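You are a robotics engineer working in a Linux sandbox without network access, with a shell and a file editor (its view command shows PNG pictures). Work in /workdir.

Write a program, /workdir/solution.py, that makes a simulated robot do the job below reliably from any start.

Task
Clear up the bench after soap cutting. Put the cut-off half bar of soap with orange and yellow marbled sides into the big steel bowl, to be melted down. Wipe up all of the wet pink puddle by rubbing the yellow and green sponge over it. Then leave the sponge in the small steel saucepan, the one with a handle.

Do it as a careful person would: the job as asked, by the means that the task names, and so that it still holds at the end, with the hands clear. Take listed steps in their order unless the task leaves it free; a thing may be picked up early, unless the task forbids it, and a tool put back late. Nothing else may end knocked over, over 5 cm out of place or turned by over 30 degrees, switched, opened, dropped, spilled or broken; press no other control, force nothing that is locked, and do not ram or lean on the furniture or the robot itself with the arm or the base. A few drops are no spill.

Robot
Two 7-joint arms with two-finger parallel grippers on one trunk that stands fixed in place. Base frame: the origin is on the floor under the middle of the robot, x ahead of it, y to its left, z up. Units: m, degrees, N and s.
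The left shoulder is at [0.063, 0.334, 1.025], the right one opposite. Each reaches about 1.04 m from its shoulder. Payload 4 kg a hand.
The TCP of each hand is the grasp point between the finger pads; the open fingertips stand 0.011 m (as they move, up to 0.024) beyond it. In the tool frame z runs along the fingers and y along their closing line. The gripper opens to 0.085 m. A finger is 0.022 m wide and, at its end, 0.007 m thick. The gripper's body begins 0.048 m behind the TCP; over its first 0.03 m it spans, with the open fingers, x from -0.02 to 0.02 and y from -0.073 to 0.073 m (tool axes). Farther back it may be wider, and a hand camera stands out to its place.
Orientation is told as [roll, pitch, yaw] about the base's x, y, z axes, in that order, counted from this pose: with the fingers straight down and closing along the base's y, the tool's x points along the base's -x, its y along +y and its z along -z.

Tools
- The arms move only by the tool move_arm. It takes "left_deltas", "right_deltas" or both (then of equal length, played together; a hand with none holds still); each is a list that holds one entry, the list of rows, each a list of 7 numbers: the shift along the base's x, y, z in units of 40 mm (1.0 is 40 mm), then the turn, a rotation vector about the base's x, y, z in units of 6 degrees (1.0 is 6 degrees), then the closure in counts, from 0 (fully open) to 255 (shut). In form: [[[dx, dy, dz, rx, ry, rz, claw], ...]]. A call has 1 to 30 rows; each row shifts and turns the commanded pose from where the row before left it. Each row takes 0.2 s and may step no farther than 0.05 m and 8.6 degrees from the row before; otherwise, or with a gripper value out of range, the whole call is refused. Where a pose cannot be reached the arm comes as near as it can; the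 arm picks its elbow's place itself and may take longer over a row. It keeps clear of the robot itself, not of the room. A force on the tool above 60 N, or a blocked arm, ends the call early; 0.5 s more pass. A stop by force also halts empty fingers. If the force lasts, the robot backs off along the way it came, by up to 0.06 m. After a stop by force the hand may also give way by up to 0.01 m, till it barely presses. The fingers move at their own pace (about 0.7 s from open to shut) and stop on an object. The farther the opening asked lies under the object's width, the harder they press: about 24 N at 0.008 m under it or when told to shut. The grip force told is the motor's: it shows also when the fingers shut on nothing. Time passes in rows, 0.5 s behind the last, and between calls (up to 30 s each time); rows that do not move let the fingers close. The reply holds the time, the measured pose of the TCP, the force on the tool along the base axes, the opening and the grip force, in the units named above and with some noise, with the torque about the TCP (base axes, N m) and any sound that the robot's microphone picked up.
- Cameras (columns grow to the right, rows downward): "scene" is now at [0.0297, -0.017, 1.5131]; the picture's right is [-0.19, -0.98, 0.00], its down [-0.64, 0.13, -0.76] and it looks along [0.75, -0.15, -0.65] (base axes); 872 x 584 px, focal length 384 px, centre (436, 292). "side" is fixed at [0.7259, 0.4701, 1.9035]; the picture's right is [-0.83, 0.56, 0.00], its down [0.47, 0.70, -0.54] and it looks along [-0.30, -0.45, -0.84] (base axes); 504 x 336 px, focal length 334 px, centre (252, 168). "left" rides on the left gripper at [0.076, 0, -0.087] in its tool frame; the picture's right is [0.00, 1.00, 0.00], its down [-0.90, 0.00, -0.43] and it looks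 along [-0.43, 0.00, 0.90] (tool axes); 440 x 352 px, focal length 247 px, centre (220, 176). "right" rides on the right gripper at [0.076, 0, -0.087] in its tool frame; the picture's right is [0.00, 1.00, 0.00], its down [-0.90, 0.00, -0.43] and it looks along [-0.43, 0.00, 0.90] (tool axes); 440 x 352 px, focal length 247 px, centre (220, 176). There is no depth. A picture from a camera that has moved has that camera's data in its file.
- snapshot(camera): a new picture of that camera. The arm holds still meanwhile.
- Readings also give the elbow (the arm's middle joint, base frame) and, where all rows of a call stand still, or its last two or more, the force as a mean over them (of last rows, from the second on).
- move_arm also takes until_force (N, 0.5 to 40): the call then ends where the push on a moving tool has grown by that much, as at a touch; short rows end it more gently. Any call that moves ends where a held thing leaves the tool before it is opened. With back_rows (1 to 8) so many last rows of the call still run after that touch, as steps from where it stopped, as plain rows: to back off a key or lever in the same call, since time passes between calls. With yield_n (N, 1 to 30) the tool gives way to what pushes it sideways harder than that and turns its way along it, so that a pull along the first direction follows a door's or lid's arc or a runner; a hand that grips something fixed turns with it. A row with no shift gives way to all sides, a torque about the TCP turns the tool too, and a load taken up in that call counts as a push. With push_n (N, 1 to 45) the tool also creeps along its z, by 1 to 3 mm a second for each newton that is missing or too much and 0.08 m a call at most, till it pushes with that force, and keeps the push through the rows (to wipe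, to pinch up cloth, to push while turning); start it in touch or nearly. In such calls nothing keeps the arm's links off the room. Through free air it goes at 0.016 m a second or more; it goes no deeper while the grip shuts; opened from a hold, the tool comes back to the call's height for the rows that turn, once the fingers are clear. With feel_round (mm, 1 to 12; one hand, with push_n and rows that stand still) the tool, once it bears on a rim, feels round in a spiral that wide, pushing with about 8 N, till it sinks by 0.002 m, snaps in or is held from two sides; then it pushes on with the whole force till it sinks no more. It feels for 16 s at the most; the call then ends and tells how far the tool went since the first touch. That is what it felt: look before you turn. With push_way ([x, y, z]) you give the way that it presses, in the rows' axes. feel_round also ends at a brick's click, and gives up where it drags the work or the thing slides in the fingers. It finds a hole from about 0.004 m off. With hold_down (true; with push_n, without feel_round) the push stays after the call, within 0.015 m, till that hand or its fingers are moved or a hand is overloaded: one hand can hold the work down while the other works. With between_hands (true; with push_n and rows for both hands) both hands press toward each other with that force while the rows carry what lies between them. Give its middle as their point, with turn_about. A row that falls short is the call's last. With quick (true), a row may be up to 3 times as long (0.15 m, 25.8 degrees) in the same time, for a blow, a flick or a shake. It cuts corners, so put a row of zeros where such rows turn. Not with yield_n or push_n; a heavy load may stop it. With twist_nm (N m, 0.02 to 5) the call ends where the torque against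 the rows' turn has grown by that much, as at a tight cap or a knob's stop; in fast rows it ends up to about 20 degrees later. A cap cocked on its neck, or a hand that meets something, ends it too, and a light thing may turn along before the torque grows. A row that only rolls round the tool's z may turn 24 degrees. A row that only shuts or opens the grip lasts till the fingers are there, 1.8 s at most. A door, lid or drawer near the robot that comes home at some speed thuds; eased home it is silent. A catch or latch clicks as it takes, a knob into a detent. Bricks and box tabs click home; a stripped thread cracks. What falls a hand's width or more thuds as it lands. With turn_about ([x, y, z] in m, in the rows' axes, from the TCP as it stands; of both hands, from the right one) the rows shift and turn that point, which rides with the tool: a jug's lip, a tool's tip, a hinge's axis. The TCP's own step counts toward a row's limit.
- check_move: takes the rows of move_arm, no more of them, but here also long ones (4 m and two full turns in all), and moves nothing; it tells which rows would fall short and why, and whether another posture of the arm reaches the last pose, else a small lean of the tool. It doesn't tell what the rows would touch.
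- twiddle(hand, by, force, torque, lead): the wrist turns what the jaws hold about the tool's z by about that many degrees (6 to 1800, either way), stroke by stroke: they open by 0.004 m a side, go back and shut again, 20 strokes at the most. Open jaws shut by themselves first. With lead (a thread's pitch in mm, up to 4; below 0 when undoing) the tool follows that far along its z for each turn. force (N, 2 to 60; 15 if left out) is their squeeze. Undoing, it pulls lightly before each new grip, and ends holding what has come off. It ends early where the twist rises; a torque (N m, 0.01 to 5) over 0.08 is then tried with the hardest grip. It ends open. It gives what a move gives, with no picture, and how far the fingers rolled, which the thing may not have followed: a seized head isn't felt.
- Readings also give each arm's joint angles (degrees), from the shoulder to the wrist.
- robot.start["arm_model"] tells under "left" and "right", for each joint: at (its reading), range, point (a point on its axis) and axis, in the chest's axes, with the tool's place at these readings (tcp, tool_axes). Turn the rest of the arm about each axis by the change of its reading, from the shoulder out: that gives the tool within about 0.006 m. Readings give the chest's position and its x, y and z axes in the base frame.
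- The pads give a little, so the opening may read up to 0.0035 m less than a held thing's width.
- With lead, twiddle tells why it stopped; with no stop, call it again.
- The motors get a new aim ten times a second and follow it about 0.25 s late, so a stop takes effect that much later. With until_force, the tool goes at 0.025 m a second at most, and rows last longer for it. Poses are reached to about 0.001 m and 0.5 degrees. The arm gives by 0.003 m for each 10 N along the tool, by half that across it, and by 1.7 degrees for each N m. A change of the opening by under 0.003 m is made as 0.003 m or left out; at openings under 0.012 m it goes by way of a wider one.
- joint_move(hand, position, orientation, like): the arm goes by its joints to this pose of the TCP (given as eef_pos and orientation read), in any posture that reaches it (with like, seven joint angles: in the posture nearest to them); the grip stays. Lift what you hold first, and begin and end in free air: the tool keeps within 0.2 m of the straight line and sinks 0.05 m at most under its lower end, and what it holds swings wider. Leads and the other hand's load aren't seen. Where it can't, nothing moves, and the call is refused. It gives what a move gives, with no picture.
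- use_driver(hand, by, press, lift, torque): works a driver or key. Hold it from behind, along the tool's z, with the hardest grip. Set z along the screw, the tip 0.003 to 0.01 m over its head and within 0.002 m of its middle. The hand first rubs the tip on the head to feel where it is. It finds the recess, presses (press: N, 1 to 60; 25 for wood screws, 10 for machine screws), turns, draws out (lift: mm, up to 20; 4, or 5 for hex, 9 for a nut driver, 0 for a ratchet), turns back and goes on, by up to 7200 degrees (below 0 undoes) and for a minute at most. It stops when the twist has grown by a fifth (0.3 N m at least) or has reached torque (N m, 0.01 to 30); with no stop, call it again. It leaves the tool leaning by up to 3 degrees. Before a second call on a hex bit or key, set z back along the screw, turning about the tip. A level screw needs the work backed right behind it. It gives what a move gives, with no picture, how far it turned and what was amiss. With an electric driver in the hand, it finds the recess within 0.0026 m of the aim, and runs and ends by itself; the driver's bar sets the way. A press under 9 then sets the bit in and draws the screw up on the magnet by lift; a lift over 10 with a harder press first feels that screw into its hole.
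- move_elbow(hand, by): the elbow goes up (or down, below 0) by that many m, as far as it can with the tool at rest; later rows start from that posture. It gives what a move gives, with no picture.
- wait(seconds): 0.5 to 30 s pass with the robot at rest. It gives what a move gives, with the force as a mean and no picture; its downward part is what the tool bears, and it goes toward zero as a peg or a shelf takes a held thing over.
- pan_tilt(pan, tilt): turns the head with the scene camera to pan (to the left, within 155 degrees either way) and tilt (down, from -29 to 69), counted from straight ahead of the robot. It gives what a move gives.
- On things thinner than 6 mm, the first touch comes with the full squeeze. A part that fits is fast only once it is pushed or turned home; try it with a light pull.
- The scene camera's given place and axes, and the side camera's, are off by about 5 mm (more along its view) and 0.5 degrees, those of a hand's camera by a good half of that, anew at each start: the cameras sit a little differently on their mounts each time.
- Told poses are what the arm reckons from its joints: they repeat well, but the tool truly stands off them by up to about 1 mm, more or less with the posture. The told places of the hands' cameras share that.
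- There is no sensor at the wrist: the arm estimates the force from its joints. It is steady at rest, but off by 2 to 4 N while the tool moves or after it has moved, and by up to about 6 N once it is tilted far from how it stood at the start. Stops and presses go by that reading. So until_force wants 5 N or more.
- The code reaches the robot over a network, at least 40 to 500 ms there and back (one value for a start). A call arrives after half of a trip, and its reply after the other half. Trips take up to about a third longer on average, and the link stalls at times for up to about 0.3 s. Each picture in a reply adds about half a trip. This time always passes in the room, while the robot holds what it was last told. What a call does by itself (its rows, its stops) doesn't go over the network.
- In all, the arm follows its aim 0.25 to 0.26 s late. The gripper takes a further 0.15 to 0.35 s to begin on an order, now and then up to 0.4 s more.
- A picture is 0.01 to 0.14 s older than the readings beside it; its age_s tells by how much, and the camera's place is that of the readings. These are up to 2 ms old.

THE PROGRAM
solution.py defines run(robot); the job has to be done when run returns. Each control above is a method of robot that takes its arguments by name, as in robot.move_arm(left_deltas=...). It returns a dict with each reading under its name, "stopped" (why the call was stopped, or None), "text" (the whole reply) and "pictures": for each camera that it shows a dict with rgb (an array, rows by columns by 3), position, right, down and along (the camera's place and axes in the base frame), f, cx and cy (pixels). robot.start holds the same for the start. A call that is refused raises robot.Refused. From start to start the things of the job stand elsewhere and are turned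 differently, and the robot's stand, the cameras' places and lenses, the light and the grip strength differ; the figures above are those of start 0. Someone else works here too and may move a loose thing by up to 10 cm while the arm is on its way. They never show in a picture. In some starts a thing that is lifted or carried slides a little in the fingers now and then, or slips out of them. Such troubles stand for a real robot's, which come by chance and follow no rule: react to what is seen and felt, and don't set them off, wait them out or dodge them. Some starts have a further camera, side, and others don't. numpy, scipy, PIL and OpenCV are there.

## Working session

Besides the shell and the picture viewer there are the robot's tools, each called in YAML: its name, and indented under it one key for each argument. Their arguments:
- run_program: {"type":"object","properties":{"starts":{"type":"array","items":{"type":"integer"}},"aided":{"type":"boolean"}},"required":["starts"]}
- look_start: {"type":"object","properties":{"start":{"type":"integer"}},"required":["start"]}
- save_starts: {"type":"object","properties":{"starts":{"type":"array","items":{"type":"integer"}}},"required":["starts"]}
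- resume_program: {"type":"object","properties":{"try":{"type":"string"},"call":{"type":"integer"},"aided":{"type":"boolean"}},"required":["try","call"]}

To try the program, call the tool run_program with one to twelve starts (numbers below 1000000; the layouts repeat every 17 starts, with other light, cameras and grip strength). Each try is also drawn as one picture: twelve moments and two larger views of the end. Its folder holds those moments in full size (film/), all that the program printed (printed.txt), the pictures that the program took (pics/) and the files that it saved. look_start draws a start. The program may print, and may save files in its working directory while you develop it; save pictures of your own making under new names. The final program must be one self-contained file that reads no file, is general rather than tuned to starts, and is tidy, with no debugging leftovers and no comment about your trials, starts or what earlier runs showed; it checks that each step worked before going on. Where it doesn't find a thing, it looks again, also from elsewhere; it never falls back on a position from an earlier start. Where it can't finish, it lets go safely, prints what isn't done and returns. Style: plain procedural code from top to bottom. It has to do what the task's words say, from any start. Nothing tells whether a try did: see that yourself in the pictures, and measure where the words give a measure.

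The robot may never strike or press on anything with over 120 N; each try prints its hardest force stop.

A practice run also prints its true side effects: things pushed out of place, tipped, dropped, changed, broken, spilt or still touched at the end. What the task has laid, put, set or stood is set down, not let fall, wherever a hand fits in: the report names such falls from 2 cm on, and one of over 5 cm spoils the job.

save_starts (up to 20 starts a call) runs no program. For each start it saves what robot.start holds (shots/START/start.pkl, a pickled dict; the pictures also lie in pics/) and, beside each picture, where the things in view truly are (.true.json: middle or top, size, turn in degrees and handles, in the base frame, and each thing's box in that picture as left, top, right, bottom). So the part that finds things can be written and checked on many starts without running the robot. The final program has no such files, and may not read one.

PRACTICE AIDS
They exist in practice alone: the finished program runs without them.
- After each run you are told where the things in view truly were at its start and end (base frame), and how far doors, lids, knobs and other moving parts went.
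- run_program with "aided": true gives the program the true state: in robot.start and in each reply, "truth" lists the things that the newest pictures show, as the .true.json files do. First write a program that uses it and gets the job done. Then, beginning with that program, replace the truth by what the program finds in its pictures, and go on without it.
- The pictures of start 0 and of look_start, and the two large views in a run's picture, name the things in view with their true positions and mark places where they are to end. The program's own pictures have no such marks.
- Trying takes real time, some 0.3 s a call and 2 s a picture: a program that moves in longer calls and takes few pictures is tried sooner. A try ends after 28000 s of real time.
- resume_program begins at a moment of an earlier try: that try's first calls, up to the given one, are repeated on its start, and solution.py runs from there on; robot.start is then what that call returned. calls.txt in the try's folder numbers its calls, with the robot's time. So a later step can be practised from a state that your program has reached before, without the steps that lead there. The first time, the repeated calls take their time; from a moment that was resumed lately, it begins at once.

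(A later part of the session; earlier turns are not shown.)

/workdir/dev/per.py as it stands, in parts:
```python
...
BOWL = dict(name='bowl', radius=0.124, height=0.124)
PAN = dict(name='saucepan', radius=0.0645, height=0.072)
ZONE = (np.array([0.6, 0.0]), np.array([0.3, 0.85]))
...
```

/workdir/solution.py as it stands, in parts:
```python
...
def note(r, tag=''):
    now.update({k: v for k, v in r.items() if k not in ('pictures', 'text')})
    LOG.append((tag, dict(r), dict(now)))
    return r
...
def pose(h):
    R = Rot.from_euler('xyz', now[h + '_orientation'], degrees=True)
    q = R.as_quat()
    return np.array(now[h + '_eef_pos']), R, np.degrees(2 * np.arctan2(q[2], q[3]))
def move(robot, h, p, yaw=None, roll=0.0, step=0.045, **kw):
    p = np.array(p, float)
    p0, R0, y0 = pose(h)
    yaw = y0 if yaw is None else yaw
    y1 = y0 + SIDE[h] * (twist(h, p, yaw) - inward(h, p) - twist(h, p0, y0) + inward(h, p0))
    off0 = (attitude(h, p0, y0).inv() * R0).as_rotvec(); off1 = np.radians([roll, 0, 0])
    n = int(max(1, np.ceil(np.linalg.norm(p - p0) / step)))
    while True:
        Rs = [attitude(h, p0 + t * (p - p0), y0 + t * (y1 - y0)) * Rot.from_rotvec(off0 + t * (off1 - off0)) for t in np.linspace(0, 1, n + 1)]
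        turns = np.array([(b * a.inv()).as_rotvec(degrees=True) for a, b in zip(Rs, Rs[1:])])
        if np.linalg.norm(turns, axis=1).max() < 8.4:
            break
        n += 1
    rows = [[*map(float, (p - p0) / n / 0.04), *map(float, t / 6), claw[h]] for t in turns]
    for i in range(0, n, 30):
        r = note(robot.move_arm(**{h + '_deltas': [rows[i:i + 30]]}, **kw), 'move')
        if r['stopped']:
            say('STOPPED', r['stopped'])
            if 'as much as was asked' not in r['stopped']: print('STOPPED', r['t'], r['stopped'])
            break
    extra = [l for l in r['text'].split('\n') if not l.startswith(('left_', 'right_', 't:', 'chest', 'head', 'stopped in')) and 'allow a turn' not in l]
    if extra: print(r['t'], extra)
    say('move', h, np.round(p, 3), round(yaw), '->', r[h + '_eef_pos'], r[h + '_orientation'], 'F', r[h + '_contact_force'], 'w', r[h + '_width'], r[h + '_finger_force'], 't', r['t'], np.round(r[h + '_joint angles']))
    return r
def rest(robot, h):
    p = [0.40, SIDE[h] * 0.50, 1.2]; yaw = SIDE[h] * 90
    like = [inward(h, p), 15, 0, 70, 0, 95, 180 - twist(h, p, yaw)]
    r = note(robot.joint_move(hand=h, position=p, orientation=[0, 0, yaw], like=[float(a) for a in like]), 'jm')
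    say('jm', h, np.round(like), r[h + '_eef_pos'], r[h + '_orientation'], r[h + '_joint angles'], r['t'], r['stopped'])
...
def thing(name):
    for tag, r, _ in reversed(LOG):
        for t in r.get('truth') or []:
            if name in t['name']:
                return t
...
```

View /workdir/dev/m1.png

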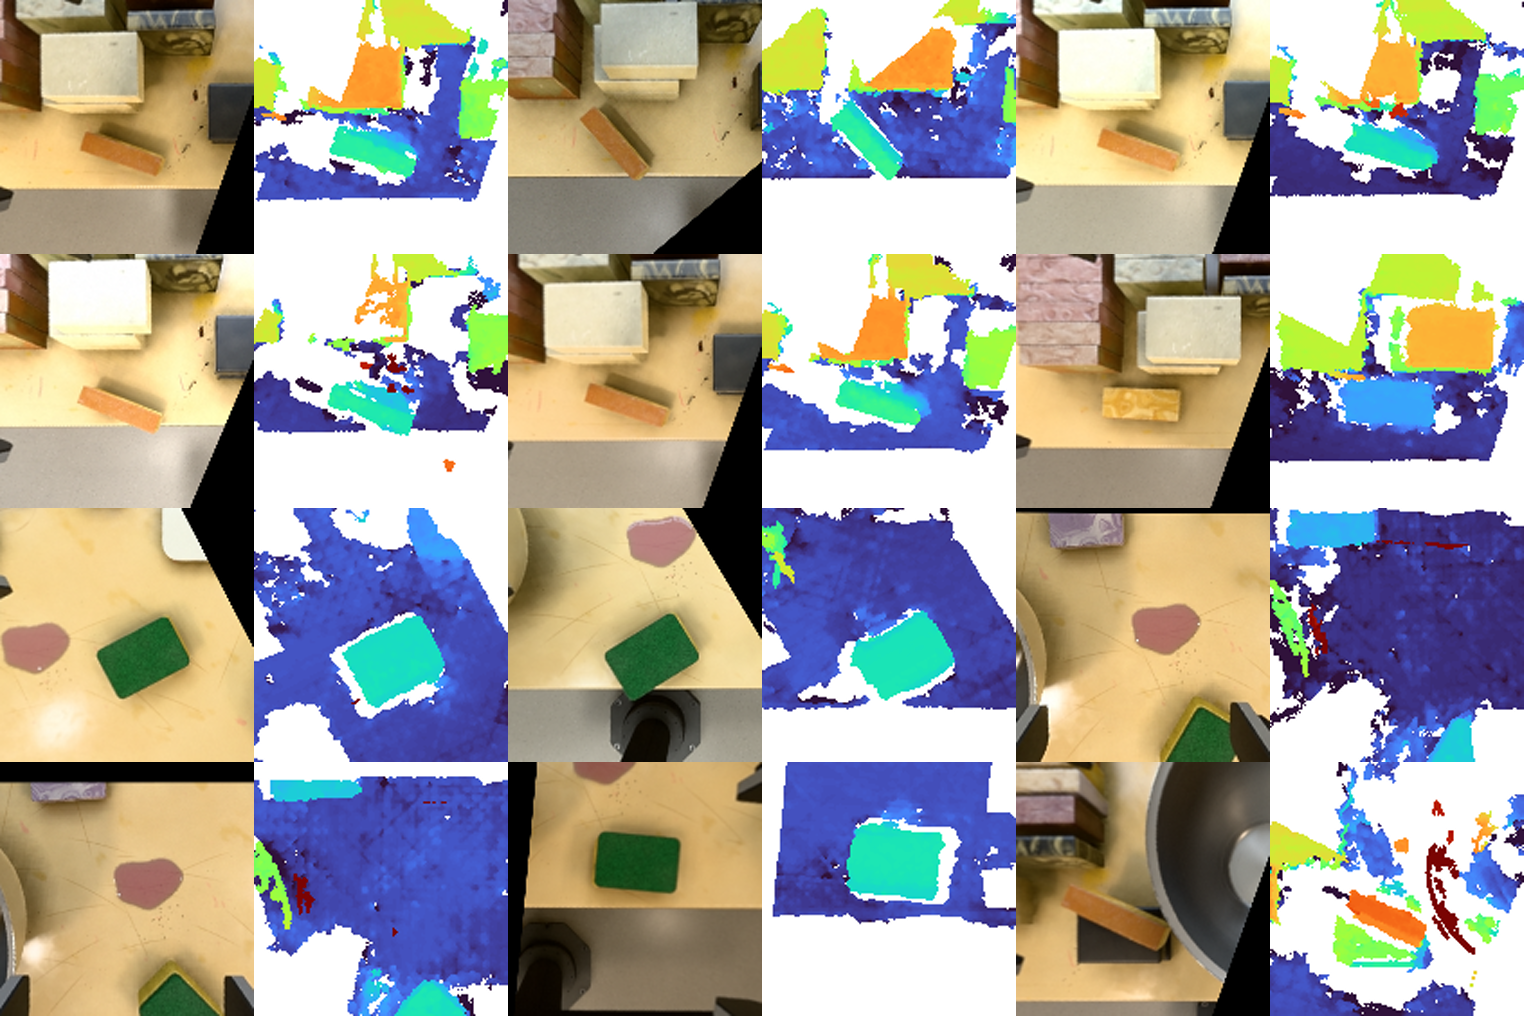

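```bash
cd /workdir/dev; cat > core.py <<'E'
"""Clear up the bench: soap into the bowl, wipe up the puddle, sponge into the saucepan."""
import cv2
import numpy as np
from scipy import ndimage
from scipy.spatial import cKDTree
from scipy.spatial.transform import Rotation

BENCH = 0.86            # height of the bench top
HOVER = BENCH + 0.2     # height of the TCP on its way, above every rim
REACH = 0.8             # farthest work, level distance from a shoulder
CELL = 0.002            # cell of the maps seen from above
ZONE = (np.array([0.6, 0.0]), np.array([0.3, 0.85]))    # middle and half size of the area searched
SIDE = {'left': 1, 'right': -1}
OPEN = 0.085
ATTEMPTS = 8

SOAP = dict(name='soap', length=0.092, width=0.021, height=0.039, play=0.016, squeeze=0.0, offset=0.03)
SPONGE = dict(name='sponge', length=0.09, width=0.06, height=0.032, play=0.025, squeeze=0.038, offset=0.006)
BOWL = dict(name='bowl', radius=0.125, height=0.124)
PAN = dict(name='saucepan', radius=0.0675, height=0.072)

now = {}        # the newest readings
claw = {}       # the closure asked of each hand
places = {}     # where things were last seen


# ---------------------------------------------------------------- moving

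def unit(angle):
    return np.array([np.cos(np.radians(angle)), np.sin(np.radians(angle))])


def note(reply):
    now.update(reply)
    return reply


def shoulder(hand):
    return np.array([0.06, SIDE[hand] * 0.33])


def nearer_hand(*spots):
    return min(SIDE, key=lambda hand: max(np.linalg.norm(spot - shoulder(hand)) for spot in spots))


def twist_of(hand, spot, yaw):
    """How far the wrist is wound at this yaw; it can go from 0 to 360 degrees, and no further."""
    out = spot[:2] - shoulder(hand)
    return SIDE[hand] * (yaw - np.degrees(np.arctan2(out[1], out[0]))) % 360


def yaw_of(hand, spot, twist):
    out = spot[:2] - shoulder(hand)
    return SIDE[hand] * twist + np.degrees(np.arctan2(out[1], out[0]))


def attitude(hand, spot, yaw, roll=0.0):
    """Fingers down at this yaw, leaning outward only as much as the arm needs to get there."""
    out = spot[:2] - shoulder(hand)
    distance = np.linalg.norm(out)
    upper_arm, forearm, tool = 0.421, 0.314, 0.309
    for lean in np.radians(np.arange(0, 46, 0.5)):
        ahead, up = distance - tool * np.sin(lean), spot[2] + tool * np.cos(lean) - 1.025
        span = np.hypot(ahead, up)
        bend = np.arccos(np.clip((span ** 2 + forearm ** 2 - upper_arm ** 2) / (2 * span * forearm), -1, 1))
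        if span < 0.715 and np.degrees(np.arctan2(up, ahead) - bend - lean) < 22:
            break
    outward = Rotation.from_rotvec(lean * np.array([out[1], -out[0], 0]) / distance)
    return outward * Rotation.from_euler('xz', [roll, yaw], degrees=True)


def pose(hand):
    turn = Rotation.from_euler('xyz', now[hand + '_orientation'], degrees=True)
    quaternion = turn.as_quat()
    return np.array(now[hand + '_eef_pos']), turn, np.degrees(2 * np.arctan2(quaternion[2], quaternion[3]))


def play(robot, hand, steps, **options):
    """Plays steps of shift (m) and turn (degrees); tells whether they ran to their end."""
    rows = [[float(v) for v in np.divide(step, [0.04] * 3 + [6] * 3)] + [claw[hand]] for step in steps]
    for first in range(0, len(rows), 30):
        if note(robot.move_arm(**{hand + '_deltas': [rows[first:first + 30]]}, **options))['stopped']:
            return False
    return True


def move(robot, hand, goal, yaw=None, roll=0.0, step=0.04, **options):
    goal = np.array(goal, float)
    start, turn, start_yaw = pose(hand)
    yaw = start_yaw if yaw is None else yaw
    twists = twist_of(hand, start, start_yaw), twist_of(hand, goal, yaw)
    leans = (attitude(hand, start, start_yaw).inv() * turn).as_rotvec(), np.radians([roll, 0, 0])
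    count = int(np.ceil(max(np.linalg.norm(goal - start) / step, abs(twists[1] - twists[0]) / 8, 1)))
    while True:
        way = zip(np.linspace(start, goal, count + 1), np.linspace(*twists, count + 1), np.linspace(*leans, count + 1))
        path = [attitude(hand, spot, yaw_of(hand, spot, twist)) * Rotation.from_rotvec(lean) for spot, twist, lean in way]
        turns = [(after * before.inv()).as_rotvec(degrees=True) for before, after in zip(path, path[1:])]
        if np.linalg.norm(turns, axis=1).max() < 8.4:
            return play(robot, hand, [[*(goal - start) / count, *turn] for turn in turns], **options)
        count += 1


def rise(robot, hand, height=HOVER):
    spot = pose(hand)[0]
    return spot[2] > height - 0.005 or move(robot, hand, [*spot[:2], height], step=0.025)


def travel(robot, hand, spot, yaw, height=HOVER):
    return rise(robot, hand, min(height, HOVER)) and move(robot, hand, [*spot, height], yaw, step=0.035)


def grip(robot, hand, width):
    claw[hand] = int(np.clip(round((1 - width / OPEN) * 255), 0, 255))
    play(robot, hand, [[0] * 6])


def holding(hand):
    return claw[hand] > 0 and now[hand + '_width'] > 0.012 and now[hand + '_finger_force'] > 2


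def park(robot, hand):
    rise(robot, hand)
    spot, yaw = np.array([0.4, SIDE[hand] * 0.5, BENCH + 0.34]), SIDE[hand] * 90
    twist = float(twist_of(hand, spot, yaw))
    try:
        note(robot.joint_move(hand=hand, position=spot.tolist(), orientation=[0, 0, yaw],
                              like=[twist - 90, 15, 0, 70, 0, 95, 180 - twist]))
    except robot.Refused:
        move(robot, hand, spot, yaw)


# ---------------------------------------------------------------- pictures

def plane(centre, half, height):
    x, y = np.meshgrid(*[c + np.arange(-h, h + 1e-6, CELL) for c, h in zip(centre, np.broadcast_to(half, 2))])
    return np.dstack([x, y, np.full_like(x, height)])


def sample(pic, image, points, blank=0.0):
    """What an image laid over the picture shows at these points of the room."""
    rays = points - pic['position']
    depth = np.maximum(rays @ pic['along'], 1e-4)
    col = pic['cx'] - 0.5 + pic['f'] * (rays @ pic['right']) / depth
    row = pic['cy'] - 0.5 + pic['f'] * (rays @ pic['down']) / depth
    return cv2.remap(image.astype('f4'), col.astype('f4'), row.astype('f4'), cv2.INTER_LINEAR, borderValue=(blank,) * 3)


def add_colours(pic):
    """Sorts the pixels by their colour against that of the bench, which takes out light and colour cast."""
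    light = np.log(cv2.GaussianBlur(pic['rgb'].astype('f4'), (0, 0), 0.7) + 8)
    tone = np.dstack([light[..., 0] - light[..., 1], light[..., 1] - light[..., 2], light[..., 1]])
    seen = sample(pic, tone, plane((0.65, 0), (0.2, 0.8), BENCH)).reshape(-1, 3)
    wood = seen[((seen > [0.02, 0.2, 4.7]) & (seen < [0.3, 0.6, 6])).all(1)]
    pic['tone'] = tone - (np.median(wood, 0) if len(wood) > 100 else [0.15, 0.38, 5.25])
    red, yellow, bright = np.moveaxis(pic['tone'], -1, 0)
    lit = bright > -0.9
    pic['orange'] = (red - 0.14 * yellow > 0.11) & (yellow > -0.2) & lit
    pic['gold'] = (red + 0.09 * bright > 0.05) & (yellow > 0.15) & lit & ~pic['orange']
    pic['soap'] = pic['orange'] | pic['gold']
    pic['sponge'] = (red < -0.45) & (yellow > -0.15)
    pic['pink'] = (red - 0.4 * yellow > 0.1) & (yellow < -0.17) & (yellow > -0.5) & lit
    pic['bench'] = (np.abs(red - 0.25 * yellow) < 0.07) & (np.abs(yellow - 0.05) < 0.38) & (bright > -0.5)
    pic['wood'] = pic['bench'] & (np.abs(yellow) < 0.15) & (bright > -0.3)
    pic['steel'] = (np.abs(red - 0.35 * yellow) < 0.08) & (yellow < -0.1) & (bright > -1.2)
    pic['black'] = (np.abs(red + 0.15) < 0.15) & (yellow < 0) & (bright < -0.55)
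    return pic


def look(robot, camera):
    pic = note(robot.snapshot(camera=camera))['pictures'][camera]
    return add_colours({key: np.asarray(value) for key, value in pic.items()})


def head_look(robot, spot):
    """A picture from the head, turned toward this spot."""
    note(robot.pan_tilt(pan=float(np.degrees(np.arctan2(spot[1], spot[0]))), tilt=48))
    return look(robot, 'scene')


def views(robot, side):
    """Pictures of the whole bench, this side first: from the head, and then from both hands."""
    for y in (0.3 * side, -0.3 * side, 0.0):
        yield head_look(robot, (0.6, y))
    for hand in sorted(SIDE, key=lambda h: -side * SIDE[h]):
        for y in (0.55, 0.35, 0.15):
            spot = np.array([0.52, SIDE[hand] * y])
            travel(robot, hand, spot, yaw_of(hand, spot, 30), BENCH + 0.32)
            yield look(robot, hand)
        park(robot, hand)


def spread(image, kernel):
    kernel = (kernel / np.abs(kernel).sum()).astype('f4')
    return cv2.filter2D(image.astype('f4'), -1, kernel, borderType=cv2.BORDER_CONSTANT)


def rectangle(length, width, yaw):
    offsets = plane((0, 0), CELL * np.ceil(np.hypot(length, width) / 2 / CELL + 1), 0)[..., :2]
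    outside = np.maximum(np.abs(offsets @ unit(yaw)) - length / 2, np.abs(offsets @ unit(yaw + 90)) - width / 2)
    return np.clip(0.5 - outside / CELL, 0, 1)


def contrast(image, length, width, yaw, margin, weight=1.0):
    """Mean of a map in a rectangle less its mean in a margin round it, for every place of the rectangle."""
    inner, outer = length * width, (length + 2 * margin) * (width + 2 * margin)
    inside = spread(image, rectangle(length, width, yaw))
    whole = spread(image, rectangle(length + 2 * margin, width + 2 * margin, yaw))
    return inside - weight * (whole * outer - inside * inner) / (outer - inner)


def peaks(score, grid, floor, count=4):
    """The best places within reach, as (score, place)."""
    spots = grid[..., :2]
    score = np.where(np.min([np.linalg.norm(spots - shoulder(h), axis=-1) for h in SIDE], 0) < REACH, score, -np.inf)
    found = []
    while len(found) < count and score.max() > floor:
        found.append((score.max(), spots[np.unravel_index(score.argmax(), score.shape)]))
        score[np.linalg.norm(spots - found[-1][1], axis=-1) < 0.07] = -np.inf
    return found


# ---------------------------------------------------------------- finding things in one picture

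def bench_top(pic):
    """Which cells of the search zone lie on the bench."""
    wood = ndimage.binary_opening(sample(pic, pic['wood'], plane(*ZONE, BENCH)) > 0.5, iterations=6)
    top = np.zeros(wood.shape, 'u1')
    if wood.any():
        cv2.fillConvexPoly(top, cv2.convexHull(cv2.findNonZero(wood.astype('u1'))), 1)
    return top > 0


def spot_soap(pic):
    """An orange strip with marbling beside it, or a marbled face."""
    grid = plane(*ZONE, BENCH + 0.02)
    top = ndimage.binary_dilation(bench_top(pic), iterations=12)
    orange, gold = (top * sample(pic, pic[colour], grid) for colour in ('orange', 'gold'))
    best = np.zeros(top.shape)
    for yaw in range(0, 180, 12):
        marbled = spread(gold, rectangle(0.14, 0.07, yaw))
        strip = contrast(orange, 0.088, 0.018, yaw, 0.025, 1.5) * np.clip(0.5 + 12 * marbled, 0, 1)
        face = contrast(orange + gold, 0.09, 0.04, yaw, 0.025, 1.5) * np.clip(8 * marbled, 0, 1)
        best = np.maximum.reduce([best, strip, 0.7 * face])
    return peaks(best, grid, 0.25)


def spot_sponge(pic):
    grid = plane(*ZONE, BENCH + SPONGE['height'])
    green = sample(pic, pic['sponge'], grid)
    scores = [contrast(green, SPONGE['length'], SPONGE['width'], yaw, 0.02) for yaw in range(0, 180, 15)]
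    return peaks(np.max(scores, 0), grid, 0.28)


def rim_scores(pic, vessel, centre, half):
    """How much of a vessel's rim shows as an edge, for every place of its middle."""
    radius = vessel['radius']
    grid = plane(centre, np.add(half, radius + 0.01), BENCH + vessel['height'])
    held = ndimage.binary_dilation(ndimage.binary_opening(pic['sponge'], iterations=18), np.ones((3, 3)), iterations=16)
    tone = sample(pic, np.where(held[..., None], np.nan, pic['tone']), grid, np.nan)
    slope = (cv2.Sobel(tone, -1, 1, 0) + 1j * cv2.Sobel(tone, -1, 0, 1)) / 8
    edges = np.nan_to_num((slope ** 2).sum(-1)) / np.nan_to_num((np.abs(slope) ** 2).sum(-1) + 0.03 ** 2, nan=1)
    offsets = plane((0, 0), CELL * np.ceil(radius / CELL + 5), 0) @ [1, 1j, 0]
    ring = np.exp(-0.5 * ((np.abs(offsets) - radius) / 0.003) ** 2 + 2j * np.angle(offsets))
    score = (spread(edges.real, ring.real) + spread(edges.imag, ring.imag)) * 2 / np.pi
    score /= np.maximum(spread(np.isfinite(slope[..., 0]), np.abs(ring)), 0.6)
    return np.where((np.abs(grid[..., :2] - centre) <= half).all(-1), score, -1), grid


def find_handle(pic, centre):
    """A thin black bar that stands out from this middle, as (score, direction)."""
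    angles = np.arange(0, 360, 2)
    along, across = unit(angles).T[:, None], unit(angles + 90).T[:, None]

    def dark(radii, aside):
        spots = centre + along * np.reshape(radii, (-1, 1)) + across * aside
        return sample(pic, pic['black'], np.dstack([spots, np.full(spots.shape[:2], BENCH + 0.085)])).mean(1)

    bar = np.linspace(0.11, 0.2, 10)
    scores = [dark(bar, s) - dark(bar, s - 0.028) - dark(bar, s + 0.028) - 0.5 * dark([0.25, 0.265], s) for s in (-0.01, 0, 0.01)]
    score = ndimage.gaussian_filter1d(np.max(scores, 0), 0.7, mode='wrap')
    return score.max(), angles[score.argmax()]


def note_vessels(pic):
    """Looks for bowl and saucepan in a wide picture; a closer look stands unless the vessel has moved."""
    found = {BOWL['name']: peaks(*rim_scores(pic, BOWL, *ZONE), 0.5, 1)}
    score, grid = rim_scores(pic, PAN, *ZONE)
    steel = spread(sample(pic, pic['steel'], grid), rectangle(0.08, 0.08, 0))
    pans = [(s + 0.4 * find_handle(pic, spot)[0], spot) for s, spot in peaks(score + 0.3 * steel, grid, 0.6, 6)]
    found[PAN['name']] = sorted((pan for pan in pans if pan[0] > 0.95), key=lambda pan: -pan[0])[:1]
    for name, hits in found.items():
        for _, spot in hits:
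            if name not in places or np.linalg.norm(spot - places[name]) > 0.035:
                places[name] = spot
            if name == PAN['name']:
                places['handle'] = find_handle(pic, spot)[1]
    return [name for name in found if found[name]]


def pink_patches(pic, centre, half):
    """Flat pink patches, the largest first, as (area, share of bare bench round it, cells)."""
    grid = plane(centre, half, BENCH)
    pink = ndimage.binary_closing(sample(pic, pic['pink'], grid) > 0.5, iterations=2)
    labels = ndimage.label(ndimage.binary_opening(ndimage.binary_fill_holes(pink)))[0]
    bench = sample(pic, pic['bench'], grid)
    found = []
    for label in 1 + np.flatnonzero(np.bincount(labels.ravel())[1:] > 8):
        distance = ndimage.distance_transform_edt(labels != label) * CELL
        cells = grid[labels == label][:, :2]
        found.append((len(cells) * CELL ** 2, bench[(distance > 0.005) & (distance < 0.015)].mean(), cells))
    return sorted(found, key=lambda patch: -patch[0])


def match_top(pic, block, half):
    """Where the top of a measured block shows now, as (score, middle, yaw)."""
    grid = plane(block['centre'], half + 0.07, block['top'])
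    votes = sample(pic, pic[block['colour']] - 0.5, grid)
    near = (np.abs(grid[..., :2] - block['centre']) <= half).all(-1)
    yaws = block['yaw'] + np.arange(-15, 16, 3)
    scores = np.array([np.where(near, contrast(votes, block['length'], block['width'], yaw, 0.008), -1) for yaw in yaws])
    best = np.unravel_index(scores.argmax(), scores.shape)
    return scores[best], grid[best[1:]][:2], yaws[best[0]]


# ---------------------------------------------------------------- measuring in depth

def stereo(first, second, target):
    """The points round the target that two pictures from a hand both show."""
    base = second['position'] - first['position']
    across = base / np.linalg.norm(base)
    ahead = across * across[2] - [0, 0, 1]
    axes = np.array([across, np.cross(ahead, across), ahead])
    axes /= np.linalg.norm(axes, axis=1, keepdims=True)
    aim = axes @ ([*target, BENCH + 0.04] - first['position'])
    focal = 250
    col, row = np.meshgrid(aim[0] / aim[2] + np.arange(-290, 170) / focal, aim[1] / aim[2] + np.arange(-170, 170) / focal)
    rays = np.dstack([col, row, np.ones_like(col)]) @ axes
    pair = [sample(pic, pic['rgb'], pic['position'] + rays).round().astype('u1') for pic in (first, second)]
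    matcher = cv2.StereoSGBM_create(0, 128, 5, P1=600, P2=2400, disp12MaxDiff=1, preFilterCap=63, uniquenessRatio=10,
                                    speckleWindowSize=100, speckleRange=2, mode=cv2.STEREO_SGBM_MODE_HH)
    shift = matcher.compute(*pair) / 16
    points = first['position'] + rays * (focal * np.linalg.norm(base) / np.maximum(shift, 1))[..., None]
    good = (shift > 1) & (points[..., 2] > BENCH - 0.02)
    for pic in (first, second):
        fingers = (pic['tone'][..., 2] < -0.7) & (np.indices(pic['rgb'].shape[:2])[0] > pic['cy'] + 20)
        good &= sample(pic, ~ndimage.binary_dilation(fingers, iterations=5), points) > 0.99
    return points[good]


def cloud_of(pics, target):
    """The points that at least two of the three pairs of pictures agree on."""
    clouds = [stereo(pics[i], pics[i - 1], target) for i in range(3)]
    agreed = []
    for i, cloud in enumerate(clouds):
        others = cKDTree(np.vstack([clouds[i - 1], clouds[i - 2]]))
        agreed.append(cloud[others.query(cloud, distance_upper_bound=0.002)[0] < 1])
    return np.vstack(agreed)


def colour_share(pics, colour, points):
    parts = [points[None, first:first + 30000] for first in range(0, len(points), 30000)]
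    return np.mean([np.concatenate([sample(pic, pic[colour], part)[0] for part in parts]) for pic in pics], 0)


def blocks_in(pics, cloud, thing):
    """The raised lumps of the thing's colour, each with the rectangle that it fills."""
    raised = cloud[(cloud[:, 2] > BENCH + 0.009) & (cloud[:, 2] < BENCH + 0.16)]
    chosen = raised[colour_share(pics, thing['name'], raised) > 0.55] if len(raised) else raised
    if not len(chosen):
        return []
    cells = tuple(((chosen - chosen.min(0)) / [0.004, 0.004, 0.006]).astype(int).T)
    filled = np.zeros(np.max(cells, 1) + 1)
    np.add.at(filled, cells, 1)
    labels = ndimage.label(filled > 2, np.ones((3, 3, 3)))[0][cells]
    blocks = []
    for label in 1 + np.flatnonzero(np.bincount(labels)[1:] > 500):
        points = chosen[labels == label]
        spans = np.percentile(points[:, :2] @ unit(np.arange(270)), [2, 98], axis=0)
        sizes, middles = spans[1] - spans[0], spans.mean(0)
        yaw = np.argmin(sizes[:180] + 3 * sizes[90:])
        standing = thing is SOAP and sizes[yaw + 90] < 0.028
        blocks.append(dict(centre=middles[yaw] * unit(yaw) + middles[yaw + 90] * unit(yaw + 90), yaw=yaw,
                           length=sizes[yaw], width=sizes[yaw + 90], top=np.percentile(points[:, 2], 80),
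                           colour='orange' if standing else thing['name'], points=points, cloud=cloud))
    return blocks


def scan(robot, hand, spot, twist=70):
    """Three pictures from above a spot, and the points that they show."""
    yaw = yaw_of(hand, spot, twist)
    rise(robot, hand)
    grip(robot, hand, OPEN)
    pics = []
    for along, across in ((0.005, -0.035), (0.005, 0.035), (0.05, 0)):
        travel(robot, hand, spot + along * unit(yaw) + across * unit(yaw + 90), yaw, HOVER + 0.02)
        pics.append(look(robot, hand))
    return pics, cloud_of(pics, spot)


def measure(robot, hand, thing, spot):
    """The soap or sponge near this spot, or None; what shows only in part gets a look from another side."""
    for twist in (70, 150):
        blocks = blocks_in(*scan(robot, hand, spot, twist), thing)
        blocks = [b for b in blocks if b['length'] < 0.11 and 0.012 < b['width'] < max(thing['width'], thing['height']) + 0.012]
        if not blocks:
            return None
        block = max(blocks, key=lambda b: b['length'] - 0.1 * np.linalg.norm(b['centre'] - spot))
        whole = block['length'] > 0.07
        if whole and (twist > 70 or np.linalg.norm(block['centre'] - spot) < 0.045):
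            for height in (thing['height'], thing['width']):
                if abs(block['top'] - BENCH - height) < 0.008:
                    block['points'][:, 2] += BENCH + height - block['top']
                    block['top'] = BENCH + height
            places[thing['name']] = block['centre']
            return dict(block, length=thing['length'], hand=hand)
        spot = block['centre']
    return None


def locate(robot, thing, side, hand=None):
    """Finds the soap or sponge: where it was last, or else wherever a view of the bench suggests."""
    last = places.get(thing['name'])
    block = None if last is None else measure(robot, hand or nearer_hand(last), thing, last)
    if block:
        return block
    tried = []
    for other in SIDE:
        park(robot, other)
    for pic in views(robot, side):
        hits = spot_soap(pic) if thing is SOAP else spot_sponge(pic)
        if last is not None:
            hits = sorted((hit for hit in hits if np.linalg.norm(hit[1] - last) < 0.35), key=lambda hit: np.linalg.norm(hit[1] - last) - hit[0])
        for _, spot in hits:
            if all(np.linalg.norm(spot - old) > 0.04 for old in tried):
                tried.append(spot)
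                user = hand or nearer_hand(spot)
                block = measure(robot, user, thing, spot)
                if block:
                    return block
                park(robot, user)
    return None


# ---------------------------------------------------------------- room for the hand

def obstacles(cloud, block=None):
    """The highest points of what stands about; steel mirrors too much to be measured, so the vessels are drawn in."""
    points = cloud[cloud[:, 2] > BENCH + 0.012]
    if block:
        inside = np.abs((points[:, :2] - block['centre']) @ unit([block['yaw'], block['yaw'] + 90]))
        own = (inside < np.array([block['length'], block['width']]) / 2 + 0.008).all(1) & (points[:, 2] < block['top'] + 0.008)
        points = points[~own]
    points = points[np.argsort(-points[:, 2])]
    _, first, count = np.unique(np.round(points / 0.004), axis=0, return_index=True, return_counts=True)
    points = points[first[count > 3]]
    for vessel in (BOWL, PAN):
        if vessel['name'] in places:
            centre, radius = places[vessel['name']], vessel['radius']
            drawn = [[*(centre + r * unit(a)), BENCH + vessel['height']] for r in (radius - 0.006, radius + 0.003) for a in range(0, 360, 2)]
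            if vessel is PAN:
                drawn += [[*(centre + r * unit(places['handle'] + a)), BENCH + 0.098] for r in np.arange(0.09, 0.23, 0.005) for a in (-5, 0, 5)]
            points = np.vstack([points[np.linalg.norm(points[:, :2] - centre, axis=1) > radius + 0.005], drawn])
    return points


def tip_length(opening):
    """How far the fingertips stand beyond the TCP."""
    return np.interp(opening, [0, 0.04, 0.06, 0.074, OPEN], [0.024, 0.023, 0.019, 0.016, 0.011])


def clearance(points, spot, turn, opening, extra=()):
    """The least room between the points and a hand that comes down along its fingers to this pose."""
    tip, gap = tip_length(opening), opening / 2
    # each part: from and to along the hand, from and to across it, and how far behind the TCP it begins
    parts = np.array([(-0.011, 0.011, gap, gap + 0.014, -tip), (-0.016, 0.016, 0, gap + 0.032, 0.044 - tip),
                      (-0.02, 0.02, 0, 0.07, 0.065 - tip), (-0.098, 0.056, 0, 0.015, 0.083),
                      (-0.08, 0.04, 0, 0.047, 0.1), *extra])
    along, across, up = turn.inv().apply(points - spot).T[..., None]
    room = np.max([parts[:, 0] - along, along - parts[:, 1], parts[:, 2] - np.abs(across), np.abs(across) - parts[:, 3],
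                   parts[:, 4] - up], 0).min(1)
    return np.sort(room)[:4].mean() if len(room) else 1.0


def plan_grasp(thing, block):
    """The grasp across the block that leaves the hand most room and stays nearest to its middle."""
    hand = block['hand']
    points = obstacles(block['cloud'], block)
    points = points[np.linalg.norm(points[:, :2] - block['centre'], axis=1) < 0.15]
    opening = min(block['width'] + thing['play'], OPEN)
    grasps = []
    for yaw in (block['yaw'], block['yaw'] + 180):
        twist = twist_of(hand, block['centre'], yaw)
        for offset in np.linspace(-thing['offset'], thing['offset'], 13) if 12 < twist < 348 else []:
            spot = block['centre'] - offset * unit(yaw)
            under = block['points'][np.abs((block['points'][:, :2] - spot) @ unit(yaw)) < 0.015]
            top = np.percentile(under[:, 2], 80) if len(under) else block['top']
            for roll in (0, -6, 6, -12, 12, -18, 18):
                tips = max(top - 0.021, BENCH + 0.005 + (opening / 2 + 0.007) * np.sin(np.radians(abs(roll))))
                if roll == 0 or tips + opening / 2 * np.sin(np.radians(abs(roll))) < top - 0.008:
                    turn = attitude(hand, np.array([*spot, top]), yaw, roll)
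                    back = turn.apply([0, 0, -1])
                    goal = np.array([*spot, tips + 0.01]) + (tip_length(min(block['width'], 0.044)) - 0.01) * back
                    room = clearance(points, goal, turn, opening)
                    merit = min(room, 0.005) - 5 * offset ** 2 - 0.0004 * abs(roll) - 1e-5 * abs(twist - 110)
                    grasps.append(dict(merit=merit, room=room, spot=goal, yaw=yaw, roll=roll, back=back, opening=opening, offset=offset))
    return max(grasps, key=lambda grasp: grasp['merit'])


# ---------------------------------------------------------------- picking and placing

def still_there(robot, block):
    score, centre, yaw = match_top(look(robot, block['hand']), block, 0.04)
    along, across = np.abs((centre - block['centre']) @ unit([block['yaw'], block['yaw'] + 90]))
    return score > 0.25 and along < 0.01 and across < 0.006 and abs(yaw - block['yaw']) < 10


def pick(robot, thing, block, doubted):
    """Takes the block and lifts it. Doubted holds the places where a look seemed to show that it had gone."""
    hand = block['hand']
    grasp = plan_grasp(thing, block)
    spot, yaw, roll, back = (grasp[key] for key in ('spot', 'yaw', 'roll', 'back'))
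    confirmed = any(np.linalg.norm(block['centre'] - old) < 0.004 for old in doubted)
    above = spot + back * 0.075
    travel(robot, hand, above[:2], yaw, max(HOVER, above[2]))
    grip(robot, hand, grasp['opening'])
    for goal, options in ((above, {}), (spot, dict(step=0.01, until_force=7))):
        move(robot, hand, goal, yaw, roll, **options)
        if pose(hand)[0][2] > goal[2] + 0.008 or not (confirmed or still_there(robot, block)):
            doubted.append(block['centre'])
            move(robot, hand, above, yaw, roll, step=0.02)
            return None
    grip(robot, hand, thing['squeeze'])
    if not holding(hand):
        grip(robot, hand, grasp['opening'])
    if move(robot, hand, above, yaw, roll, step=0.015):
        rise(robot, hand)
    return grasp if holding(hand) else None


def offset_in_hand(pic, hand, thing, grasp, block):
    """How far ahead of the TCP the middle of the held thing sits."""
    spot, turn, yaw = pose(hand)
    middle = spot + turn.apply([grasp['offset'], 0, block['top'] - grasp['spot'][2]])
    score, centre, _ = match_top(pic, dict(block, centre=middle[:2], top=middle[2], yaw=yaw), 0.03)
    return grasp['offset'] + ((centre - middle[:2]) @ unit(yaw) if score > 0.4 else 0)


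def find_rim(pic, vessel, half):
    hits = peaks(*rim_scores(pic, vessel, places[vessel['name']], half), 0.35, 1)
    return hits[0][1] if hits else None


def find_vessel(robot, vessel, side):
    """Looks for a vessel from the head, again from other angles, and then from the hands."""
    return any(vessel['name'] in note_vessels(pic) for pic in views(robot, side))


def hover_over(robot, hand, vessel):
    """Brings the hand to where its camera has the rim in view, and measures the rim from there."""
    for attempt in range(4):
        spot = places[vessel['name']]
        yaw = yaw_of(hand, spot, 110)
        if not travel(robot, hand, spot + (0.05 * unit(yaw) if vessel is PAN else 0), yaw, HOVER + 0.03):
            return None
        pic = look(robot, hand)
        centre = find_rim(pic, vessel, 0.12)
        if centre is None:
            note_vessels(head_look(robot, spot))
            continue
        places[vessel['name']] = centre
        if np.linalg.norm(centre - spot) < 0.03:
            return pic
    return None


def put_in(robot, thing, vessel, block, grasp):
    """Sets the held thing down on the floor of the vessel; tells whether it was let go there."""
    hand = block['hand']
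    floor = BENCH + 0.005 + min(grasp['spot'][2] - BENCH, thing['height'] + 0.003)
    for attempt in range(4):
        pic = hover_over(robot, hand, vessel)
        if pic is None or not holding(hand):
            return False
        centre, yaw = places[vessel['name']], pose(hand)[2]
        spot = centre - np.clip(offset_in_hand(pic, hand, thing, grasp, block), -0.03, 0.018) * unit(yaw)
        travel(robot, hand, spot, yaw)
        move(robot, hand, [*spot, floor + vessel['height'] + 0.015], yaw, step=0.02)
        if vessel is PAN:
            seen = find_rim(look(robot, hand), vessel, 0.04)
            if seen is None or np.linalg.norm(seen - centre) > 0.008:
                if attempt < 3:
                    continue
        if not holding(hand):
            return False
        touched = not move(robot, hand, [*spot, floor - 0.025], yaw, step=0.008, until_force=5)
        height = pose(hand)[0][2]
        if not holding(hand):
            return False
        if touched and height < floor + 0.025:
            if vessel is PAN:
                move(robot, hand, [*spot, max(height + 0.006, BENCH + 0.05)], yaw)
            grip(robot, hand, 0.076 if thing is SPONGE else now[hand + '_width'] + 0.022)
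            move(robot, hand, [*spot, HOVER], yaw, step=0.015)
            return True
    return False


def lies_in(robot, block, vessel):
    """Whether the block lies in the vessel, by a fresh look at the rim."""
    if np.linalg.norm(block['centre'] - places[vessel['name']]) > vessel['radius'] + 0.1:
        return False
    hover_over(robot, block['hand'], vessel)
    inside = np.linalg.norm(block['centre'] - places[vessel['name']]) < 0.7 * vessel['radius']
    return inside and block['top'] < BENCH + vessel['height'] + 0.01


def put_back(robot, hand, grasp):
    """Sets what the hand holds down where it was taken from."""
    if holding(hand):
        travel(robot, hand, grasp['spot'][:2], grasp['yaw'])
        move(robot, hand, grasp['spot'] - [0, 0, 0.02], grasp['yaw'], grasp['roll'], step=0.008, until_force=5)
        grip(robot, hand, grasp['opening'])
        rise(robot, hand)


# ---------------------------------------------------------------- the puddle

def find_puddle(robot, side):
    """The cells of the puddle, as a hand sees them from above, and the points round it."""
    for pic in views(robot, side):
        for area, bare, cells in pink_patches(pic, *ZONE):
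            spot = cells.mean(0)
            hand = nearer_hand(spot)
            if area > 0.001 and bare > 0.7 and np.linalg.norm(spot - shoulder(hand)) < REACH:
                pics, cloud = scan(robot, hand, spot)
                patches = [p for p in pink_patches(pics[0], spot, 0.08) if p[0] > 0.001 and p[1] > 0.6]
                if patches:
                    return patches[0][2], cloud
    return None, None


def wipe(robot, hand, cells, cloud, offset):
    """Rubs the sponge to and fro over the cells, lane by lane, with the hand turned to where it has room."""
    points = obstacles(cloud)
    plans = []
    for twist in range(30, 331, 15):
        yaw = yaw_of(hand, cells.mean(0), twist)
        axes = unit([yaw, yaw + 90])
        low, high = (cells @ axes).min(0), (cells @ axes).max(0)
        spare = max((high[0] - low[0] + 0.024 - SPONGE['length']) / 2, 0)
        lanes = (low[0] + high[0]) / 2 - offset + np.linspace(-spare, spare, 1 + int(np.ceil(2 * spare / 0.05)))
        middle, stroke = (low[1] + high[1]) / 2, max(high[1] - low[1], 0.05)
        spots = [np.array([*axes @ [lane, middle + s * stroke], BENCH + 0.036]) for lane in lanes for s in (-0.5, 0, 0.5)]
        sponge = (offset - 0.045, offset + 0.045, 0, 0.033, -0.036)
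        room = min(clearance(points, spot, attitude(hand, spot, yaw), 0.044, [sponge]) for spot in spots)
        plans.append((min(room, 0.02) - 0.002 * len(lanes) - 1e-5 * abs(twist - 110), yaw, spots[::3], stroke))
    _, yaw, starts, stroke = max(plans, key=lambda plan: plan[0])
    count = int(np.ceil(stroke / 0.011))
    ahead = np.array([*unit(yaw + 90), 0, 0, 0, 0]) * stroke / count
    if not travel(robot, hand, starts[0][:2], yaw):
        return
    for start in starts:
        if not (move(robot, hand, start + [0, 0, 0.022], yaw, step=0.025) and holding(hand)):
            return
        move(robot, hand, start - [0, 0, 0.015], yaw, step=0.004, until_force=5)
        if pose(hand)[0][2] > start[2] + 0.02:
            return
        for _ in range(2):
            if not (holding(hand) and play(robot, hand, [[0] * 6] * 2 + [ahead] * count + [-ahead] * count, push_n=7)):
                return
        move(robot, hand, [*pose(hand)[0][:2], start[2] + 0.022], yaw, step=0.01)


def puddle_left(robot, hand, cells):
    """The cells in and round the puddle that are still pink, seen past the sponge."""
    spot = cells.mean(0)
    yaw = yaw_of(hand, spot, 110)
    travel(robot, hand, spot + 0.06 * unit(yaw), yaw, HOVER + 0.05)
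    pic = look(robot, hand)
    near = cKDTree(cells)
    wet = [patch for _, bare, patch in pink_patches(pic, spot, 0.09) if bare > 0.5 and near.query(patch)[0].min() < 0.02]
    return np.vstack(wet + [np.zeros((0, 2))]), pic


# ---------------------------------------------------------------- the job

def soap_into_bowl(robot):
    if BOWL['name'] not in places and not find_vessel(robot, BOWL, 1):
        return False
    doubted = []
    for attempt in range(ATTEMPTS + 1):
        block = locate(robot, SOAP, 1)
        if block is None:
            return False
        if lies_in(robot, block, BOWL):
            return True
        grasp = pick(robot, SOAP, block, doubted) if attempt < ATTEMPTS else None
        if grasp:
            put_in(robot, SOAP, BOWL, block, grasp)
            put_back(robot, block['hand'], grasp)
            places[SOAP['name']] = pose(block['hand'])[0][:2]
    return False


def wipe_and_stow(robot):
    """Tells whether the puddle is gone and whether the sponge lies in the saucepan."""
    cells, cloud = find_puddle(robot, -1)
    wet = cells
    hand = None if cells is None else nearer_hand(cells.mean(0), places.get(PAN['name'], cells.mean(0)))
    doubted, rounds = [], 4
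    for attempt in range(ATTEMPTS + 1):
        block = locate(robot, SPONGE, -1, hand)
        if block is None:
            break
        hand = block['hand']
        to_wipe = wet is not None and len(wet) and rounds
        if not to_wipe and PAN['name'] in places and lies_in(robot, block, PAN):
            return wet is not None and not len(wet), True
        grasp = pick(robot, SPONGE, block, doubted) if attempt < ATTEMPTS else None
        if not grasp:
            continue
        offset = grasp['offset']
        while wet is not None and len(wet) and rounds and holding(hand):
            note_vessels(head_look(robot, cells.mean(0)))
            wipe(robot, hand, wet, cloud, offset)
            if holding(hand):
                wet, pic = puddle_left(robot, hand, cells)
                offset = offset_in_hand(pic, hand, SPONGE, grasp, block)
                rounds -= 1
        if holding(hand) and (PAN['name'] in places or find_vessel(robot, PAN, -1)):
            put_in(robot, SPONGE, PAN, block, grasp)
        put_back(robot, hand, grasp)
        places[SPONGE['name']] = pose(hand)[0][:2]
    return wet is not None and not len(wet), False


def run(robot):
    note(robot.start)
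    places.clear()
    claw.update(left=0, right=0)
    for hand in SIDE:
        park(robot, hand)
    for y in (-0.3, 0.3):
        note_vessels(head_look(robot, (0.6, y)))
    if not soap_into_bowl(robot):
        print('Not done: the soap is not in the bowl.')
    for hand in SIDE:
        park(robot, hand)
    wiped, stowed = wipe_and_stow(robot)
    if not wiped:
        print('Not done: the puddle is not wiped up.')
    if not stowed:
        print('Not done: the sponge is not in the saucepan.')
    for hand in SIDE:
        park(robot, hand)
E
cat > tail.py <<'E'


# ---- development trace
import pickle, traceback
TRACE, SHOTS = [], []
def brief(v):
    if isinstance(v, dict):
        return '{' + ' '.join('%s=%s' % (k, brief(x)) for k, x in v.items() if k in ('centre', 'yaw', 'length', 'width', 'top', 'room', 'spot', 'roll', 'opening', 'offset', 'name')) + '}'
    if isinstance(v, (list, tuple)):
        return '[' + ' '.join(brief(x) for x in v[:6]) + ']'
    if isinstance(v, np.ndarray):
        return brief(v.tolist()) if v.size < 5 else 'arr%s' % (v.shape,)
    if isinstance(v, (float, np.floating)):
        return '%.3f' % v
    return str(v)[:30] if isinstance(v, (str, int, np.integer, bool, np.bool_, type(None))) else ''
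def traced(name):
    f = globals()[name]
    def g(*a, **k):
        if name == 'scan':
            TRACE.append('%6.1f scan #%d' % (now['t'], len(SHOTS)))
        r = f(*a, **k)
        extra = ''
        if name in ('move', 'grip') or (name == 'play' and k.get('push_n')):
            h = a[1]
            extra = ' at %s %s F%s w%.3f f%.0f %s' % (brief(now[h + '_eef_pos']), np.round(now[h + '_orientation']), np.round(now[h + '_contact_force']), now[h + '_width'], now[h + '_finger_force'], (now['stopped'] or '')[:70])
            odd = [l for l in now['text'].split('\n') if not l.startswith(('left_', 'right_', 't:', 'chest', 'head', 'stopped in')) and 'allow a turn' not in l]
            extra += ' '.join(odd)
            a = a[2:] if name != 'play' else ()
        elif name == 'play':
            return r
        elif name == 'look':
            SHOTS.append((a[1], {q: r[q] for q in ('rgb', 'position', 'right', 'down', 'along', 'f', 'cx', 'cy')}, {q: v for q, v in now.items() if q not in ('pictures', 'text')}))
            return r
        else:
            a = [x for x in a if isinstance(x, np.ndarray) and x.size < 5]
        TRACE.append('%6.1f #%d %s%s -> %s%s' % (now['t'], len(SHOTS) - 1, name, brief(a), brief(r), extra))
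        return r
    globals()[name] = g
for _n in 'move grip play look scan measure blocks_in plan_grasp match_top still_there pick offset_in_hand peaks put_in lies_in puddle_left note_vessels find_puddle drag'.split():
    if _n in globals():
        traced(_n)
_run = run
def run(robot):
    try:
        _run(robot)
    except Exception:
        print(traceback.format_exc()[-700:])
    finally:
        open('out.txt', 'w').write('\n'.join(TRACE))
        pickle.dump(SHOTS, open('shots.pkl', 'wb'))
E
cat core.py tail.py > ../solution.py; python3 -c "import sys; sys.path.insert(0,'/workdir'); import solution"; wc core.py
```

```text
  755  4577 36343 core.py
```

run_program:
  starts: [0]

```text
start 0: the program ran to its end; ended at 391 s after 234 calls; force stops 32, the hardest at 97 N; side effects: sponge was laid on the spill, not wiped over it; picture: runs/012_start0/film.png
truly, at the start (base frame, m): marbled soap half bar middle [0.496, 0.359, 0.879], turned -90.0 degrees; steel mixing bowl middle [0.593, 0.007, 0.922], turned 178.0 degrees; sponge middle [0.534, -0.271, 0.876]; milk pan middle [0.536, -0.498, 0.909], turned -56.0 degrees; tar soap bar middle [0.54, 0.217, 0.9], turned -90.0 degrees; tar soap bar middle [0.536, 0.211, 0.873], turned -90.0 degrees; plain soap bar middle [0.579, 0.373, 0.929], turned -90.0 degrees; charcoal soap bar middle [0.63, 0.299, 0.893], turned -90.0 degrees
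truly, at the end (base frame, m): marbled soap half bar middle [0.504, 0.358, 0.879], turned -84.0 degrees; steel mixing bowl middle [0.593, 0.007, 0.922], turned 178.0 degrees; sponge middle [0.534, -0.271, 0.876]; milk pan middle [0.536, -0.498, 0.909], turned -56.0 degrees; clay soap bar middle [0.558, 0.514, 0.893], turned -90.0 degrees; plain soap bar middle [0.579, 0.374, 0.929], turned -91.0 degrees; clay soap bar middle [0.58, 0.514, 0.893], turned -90.0 degrees; plain soap bar middle [0.577, 0.39, 0.9], turned -90.0 degrees; rose soap bar middle [0.602, 0.515, 0.893], turned -90.0 degrees; rose soap bar middle [0.622, 0.514, 0.892], turned -90.0 degrees; plain soap bar middle [0.577, 0.391, 0.873], turned -90.0 degrees; rose soap bar middle [0.645, 0.514, 0.892], turned -90.0 degrees; sage soap bar middle [0.645, 0.41, 0.893], turned -90.0 degrees; rose soap bar middle [0.671, 0.515, 0.893], turned -90.0 degrees; soap shaving middle [0.501, 0.288, 0.861], turned -120.0 degrees; sage soap bar middle [0.669, 0.409, 0.893], turned -90.0 degrees
truly, parts that move: press lever turns from 0 (shut) to 90 (open) degrees: -0 at the start, -0 to -0 on the way, -0 at the end; press ram slides from 0 (shut) to 38 (open) mm: -0 at the start, -0 to -0 on the way, -0 at the end; kitchen scale tare button slides from 0 (shut) to 2 (open) mm: -0 at the start, -0 to -0 on the way, -0 at the end
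Not done: the soap is not in the bowl.
Not done: the puddle is not wiped up.
Not done: the sponge is not in the saucepan.
```

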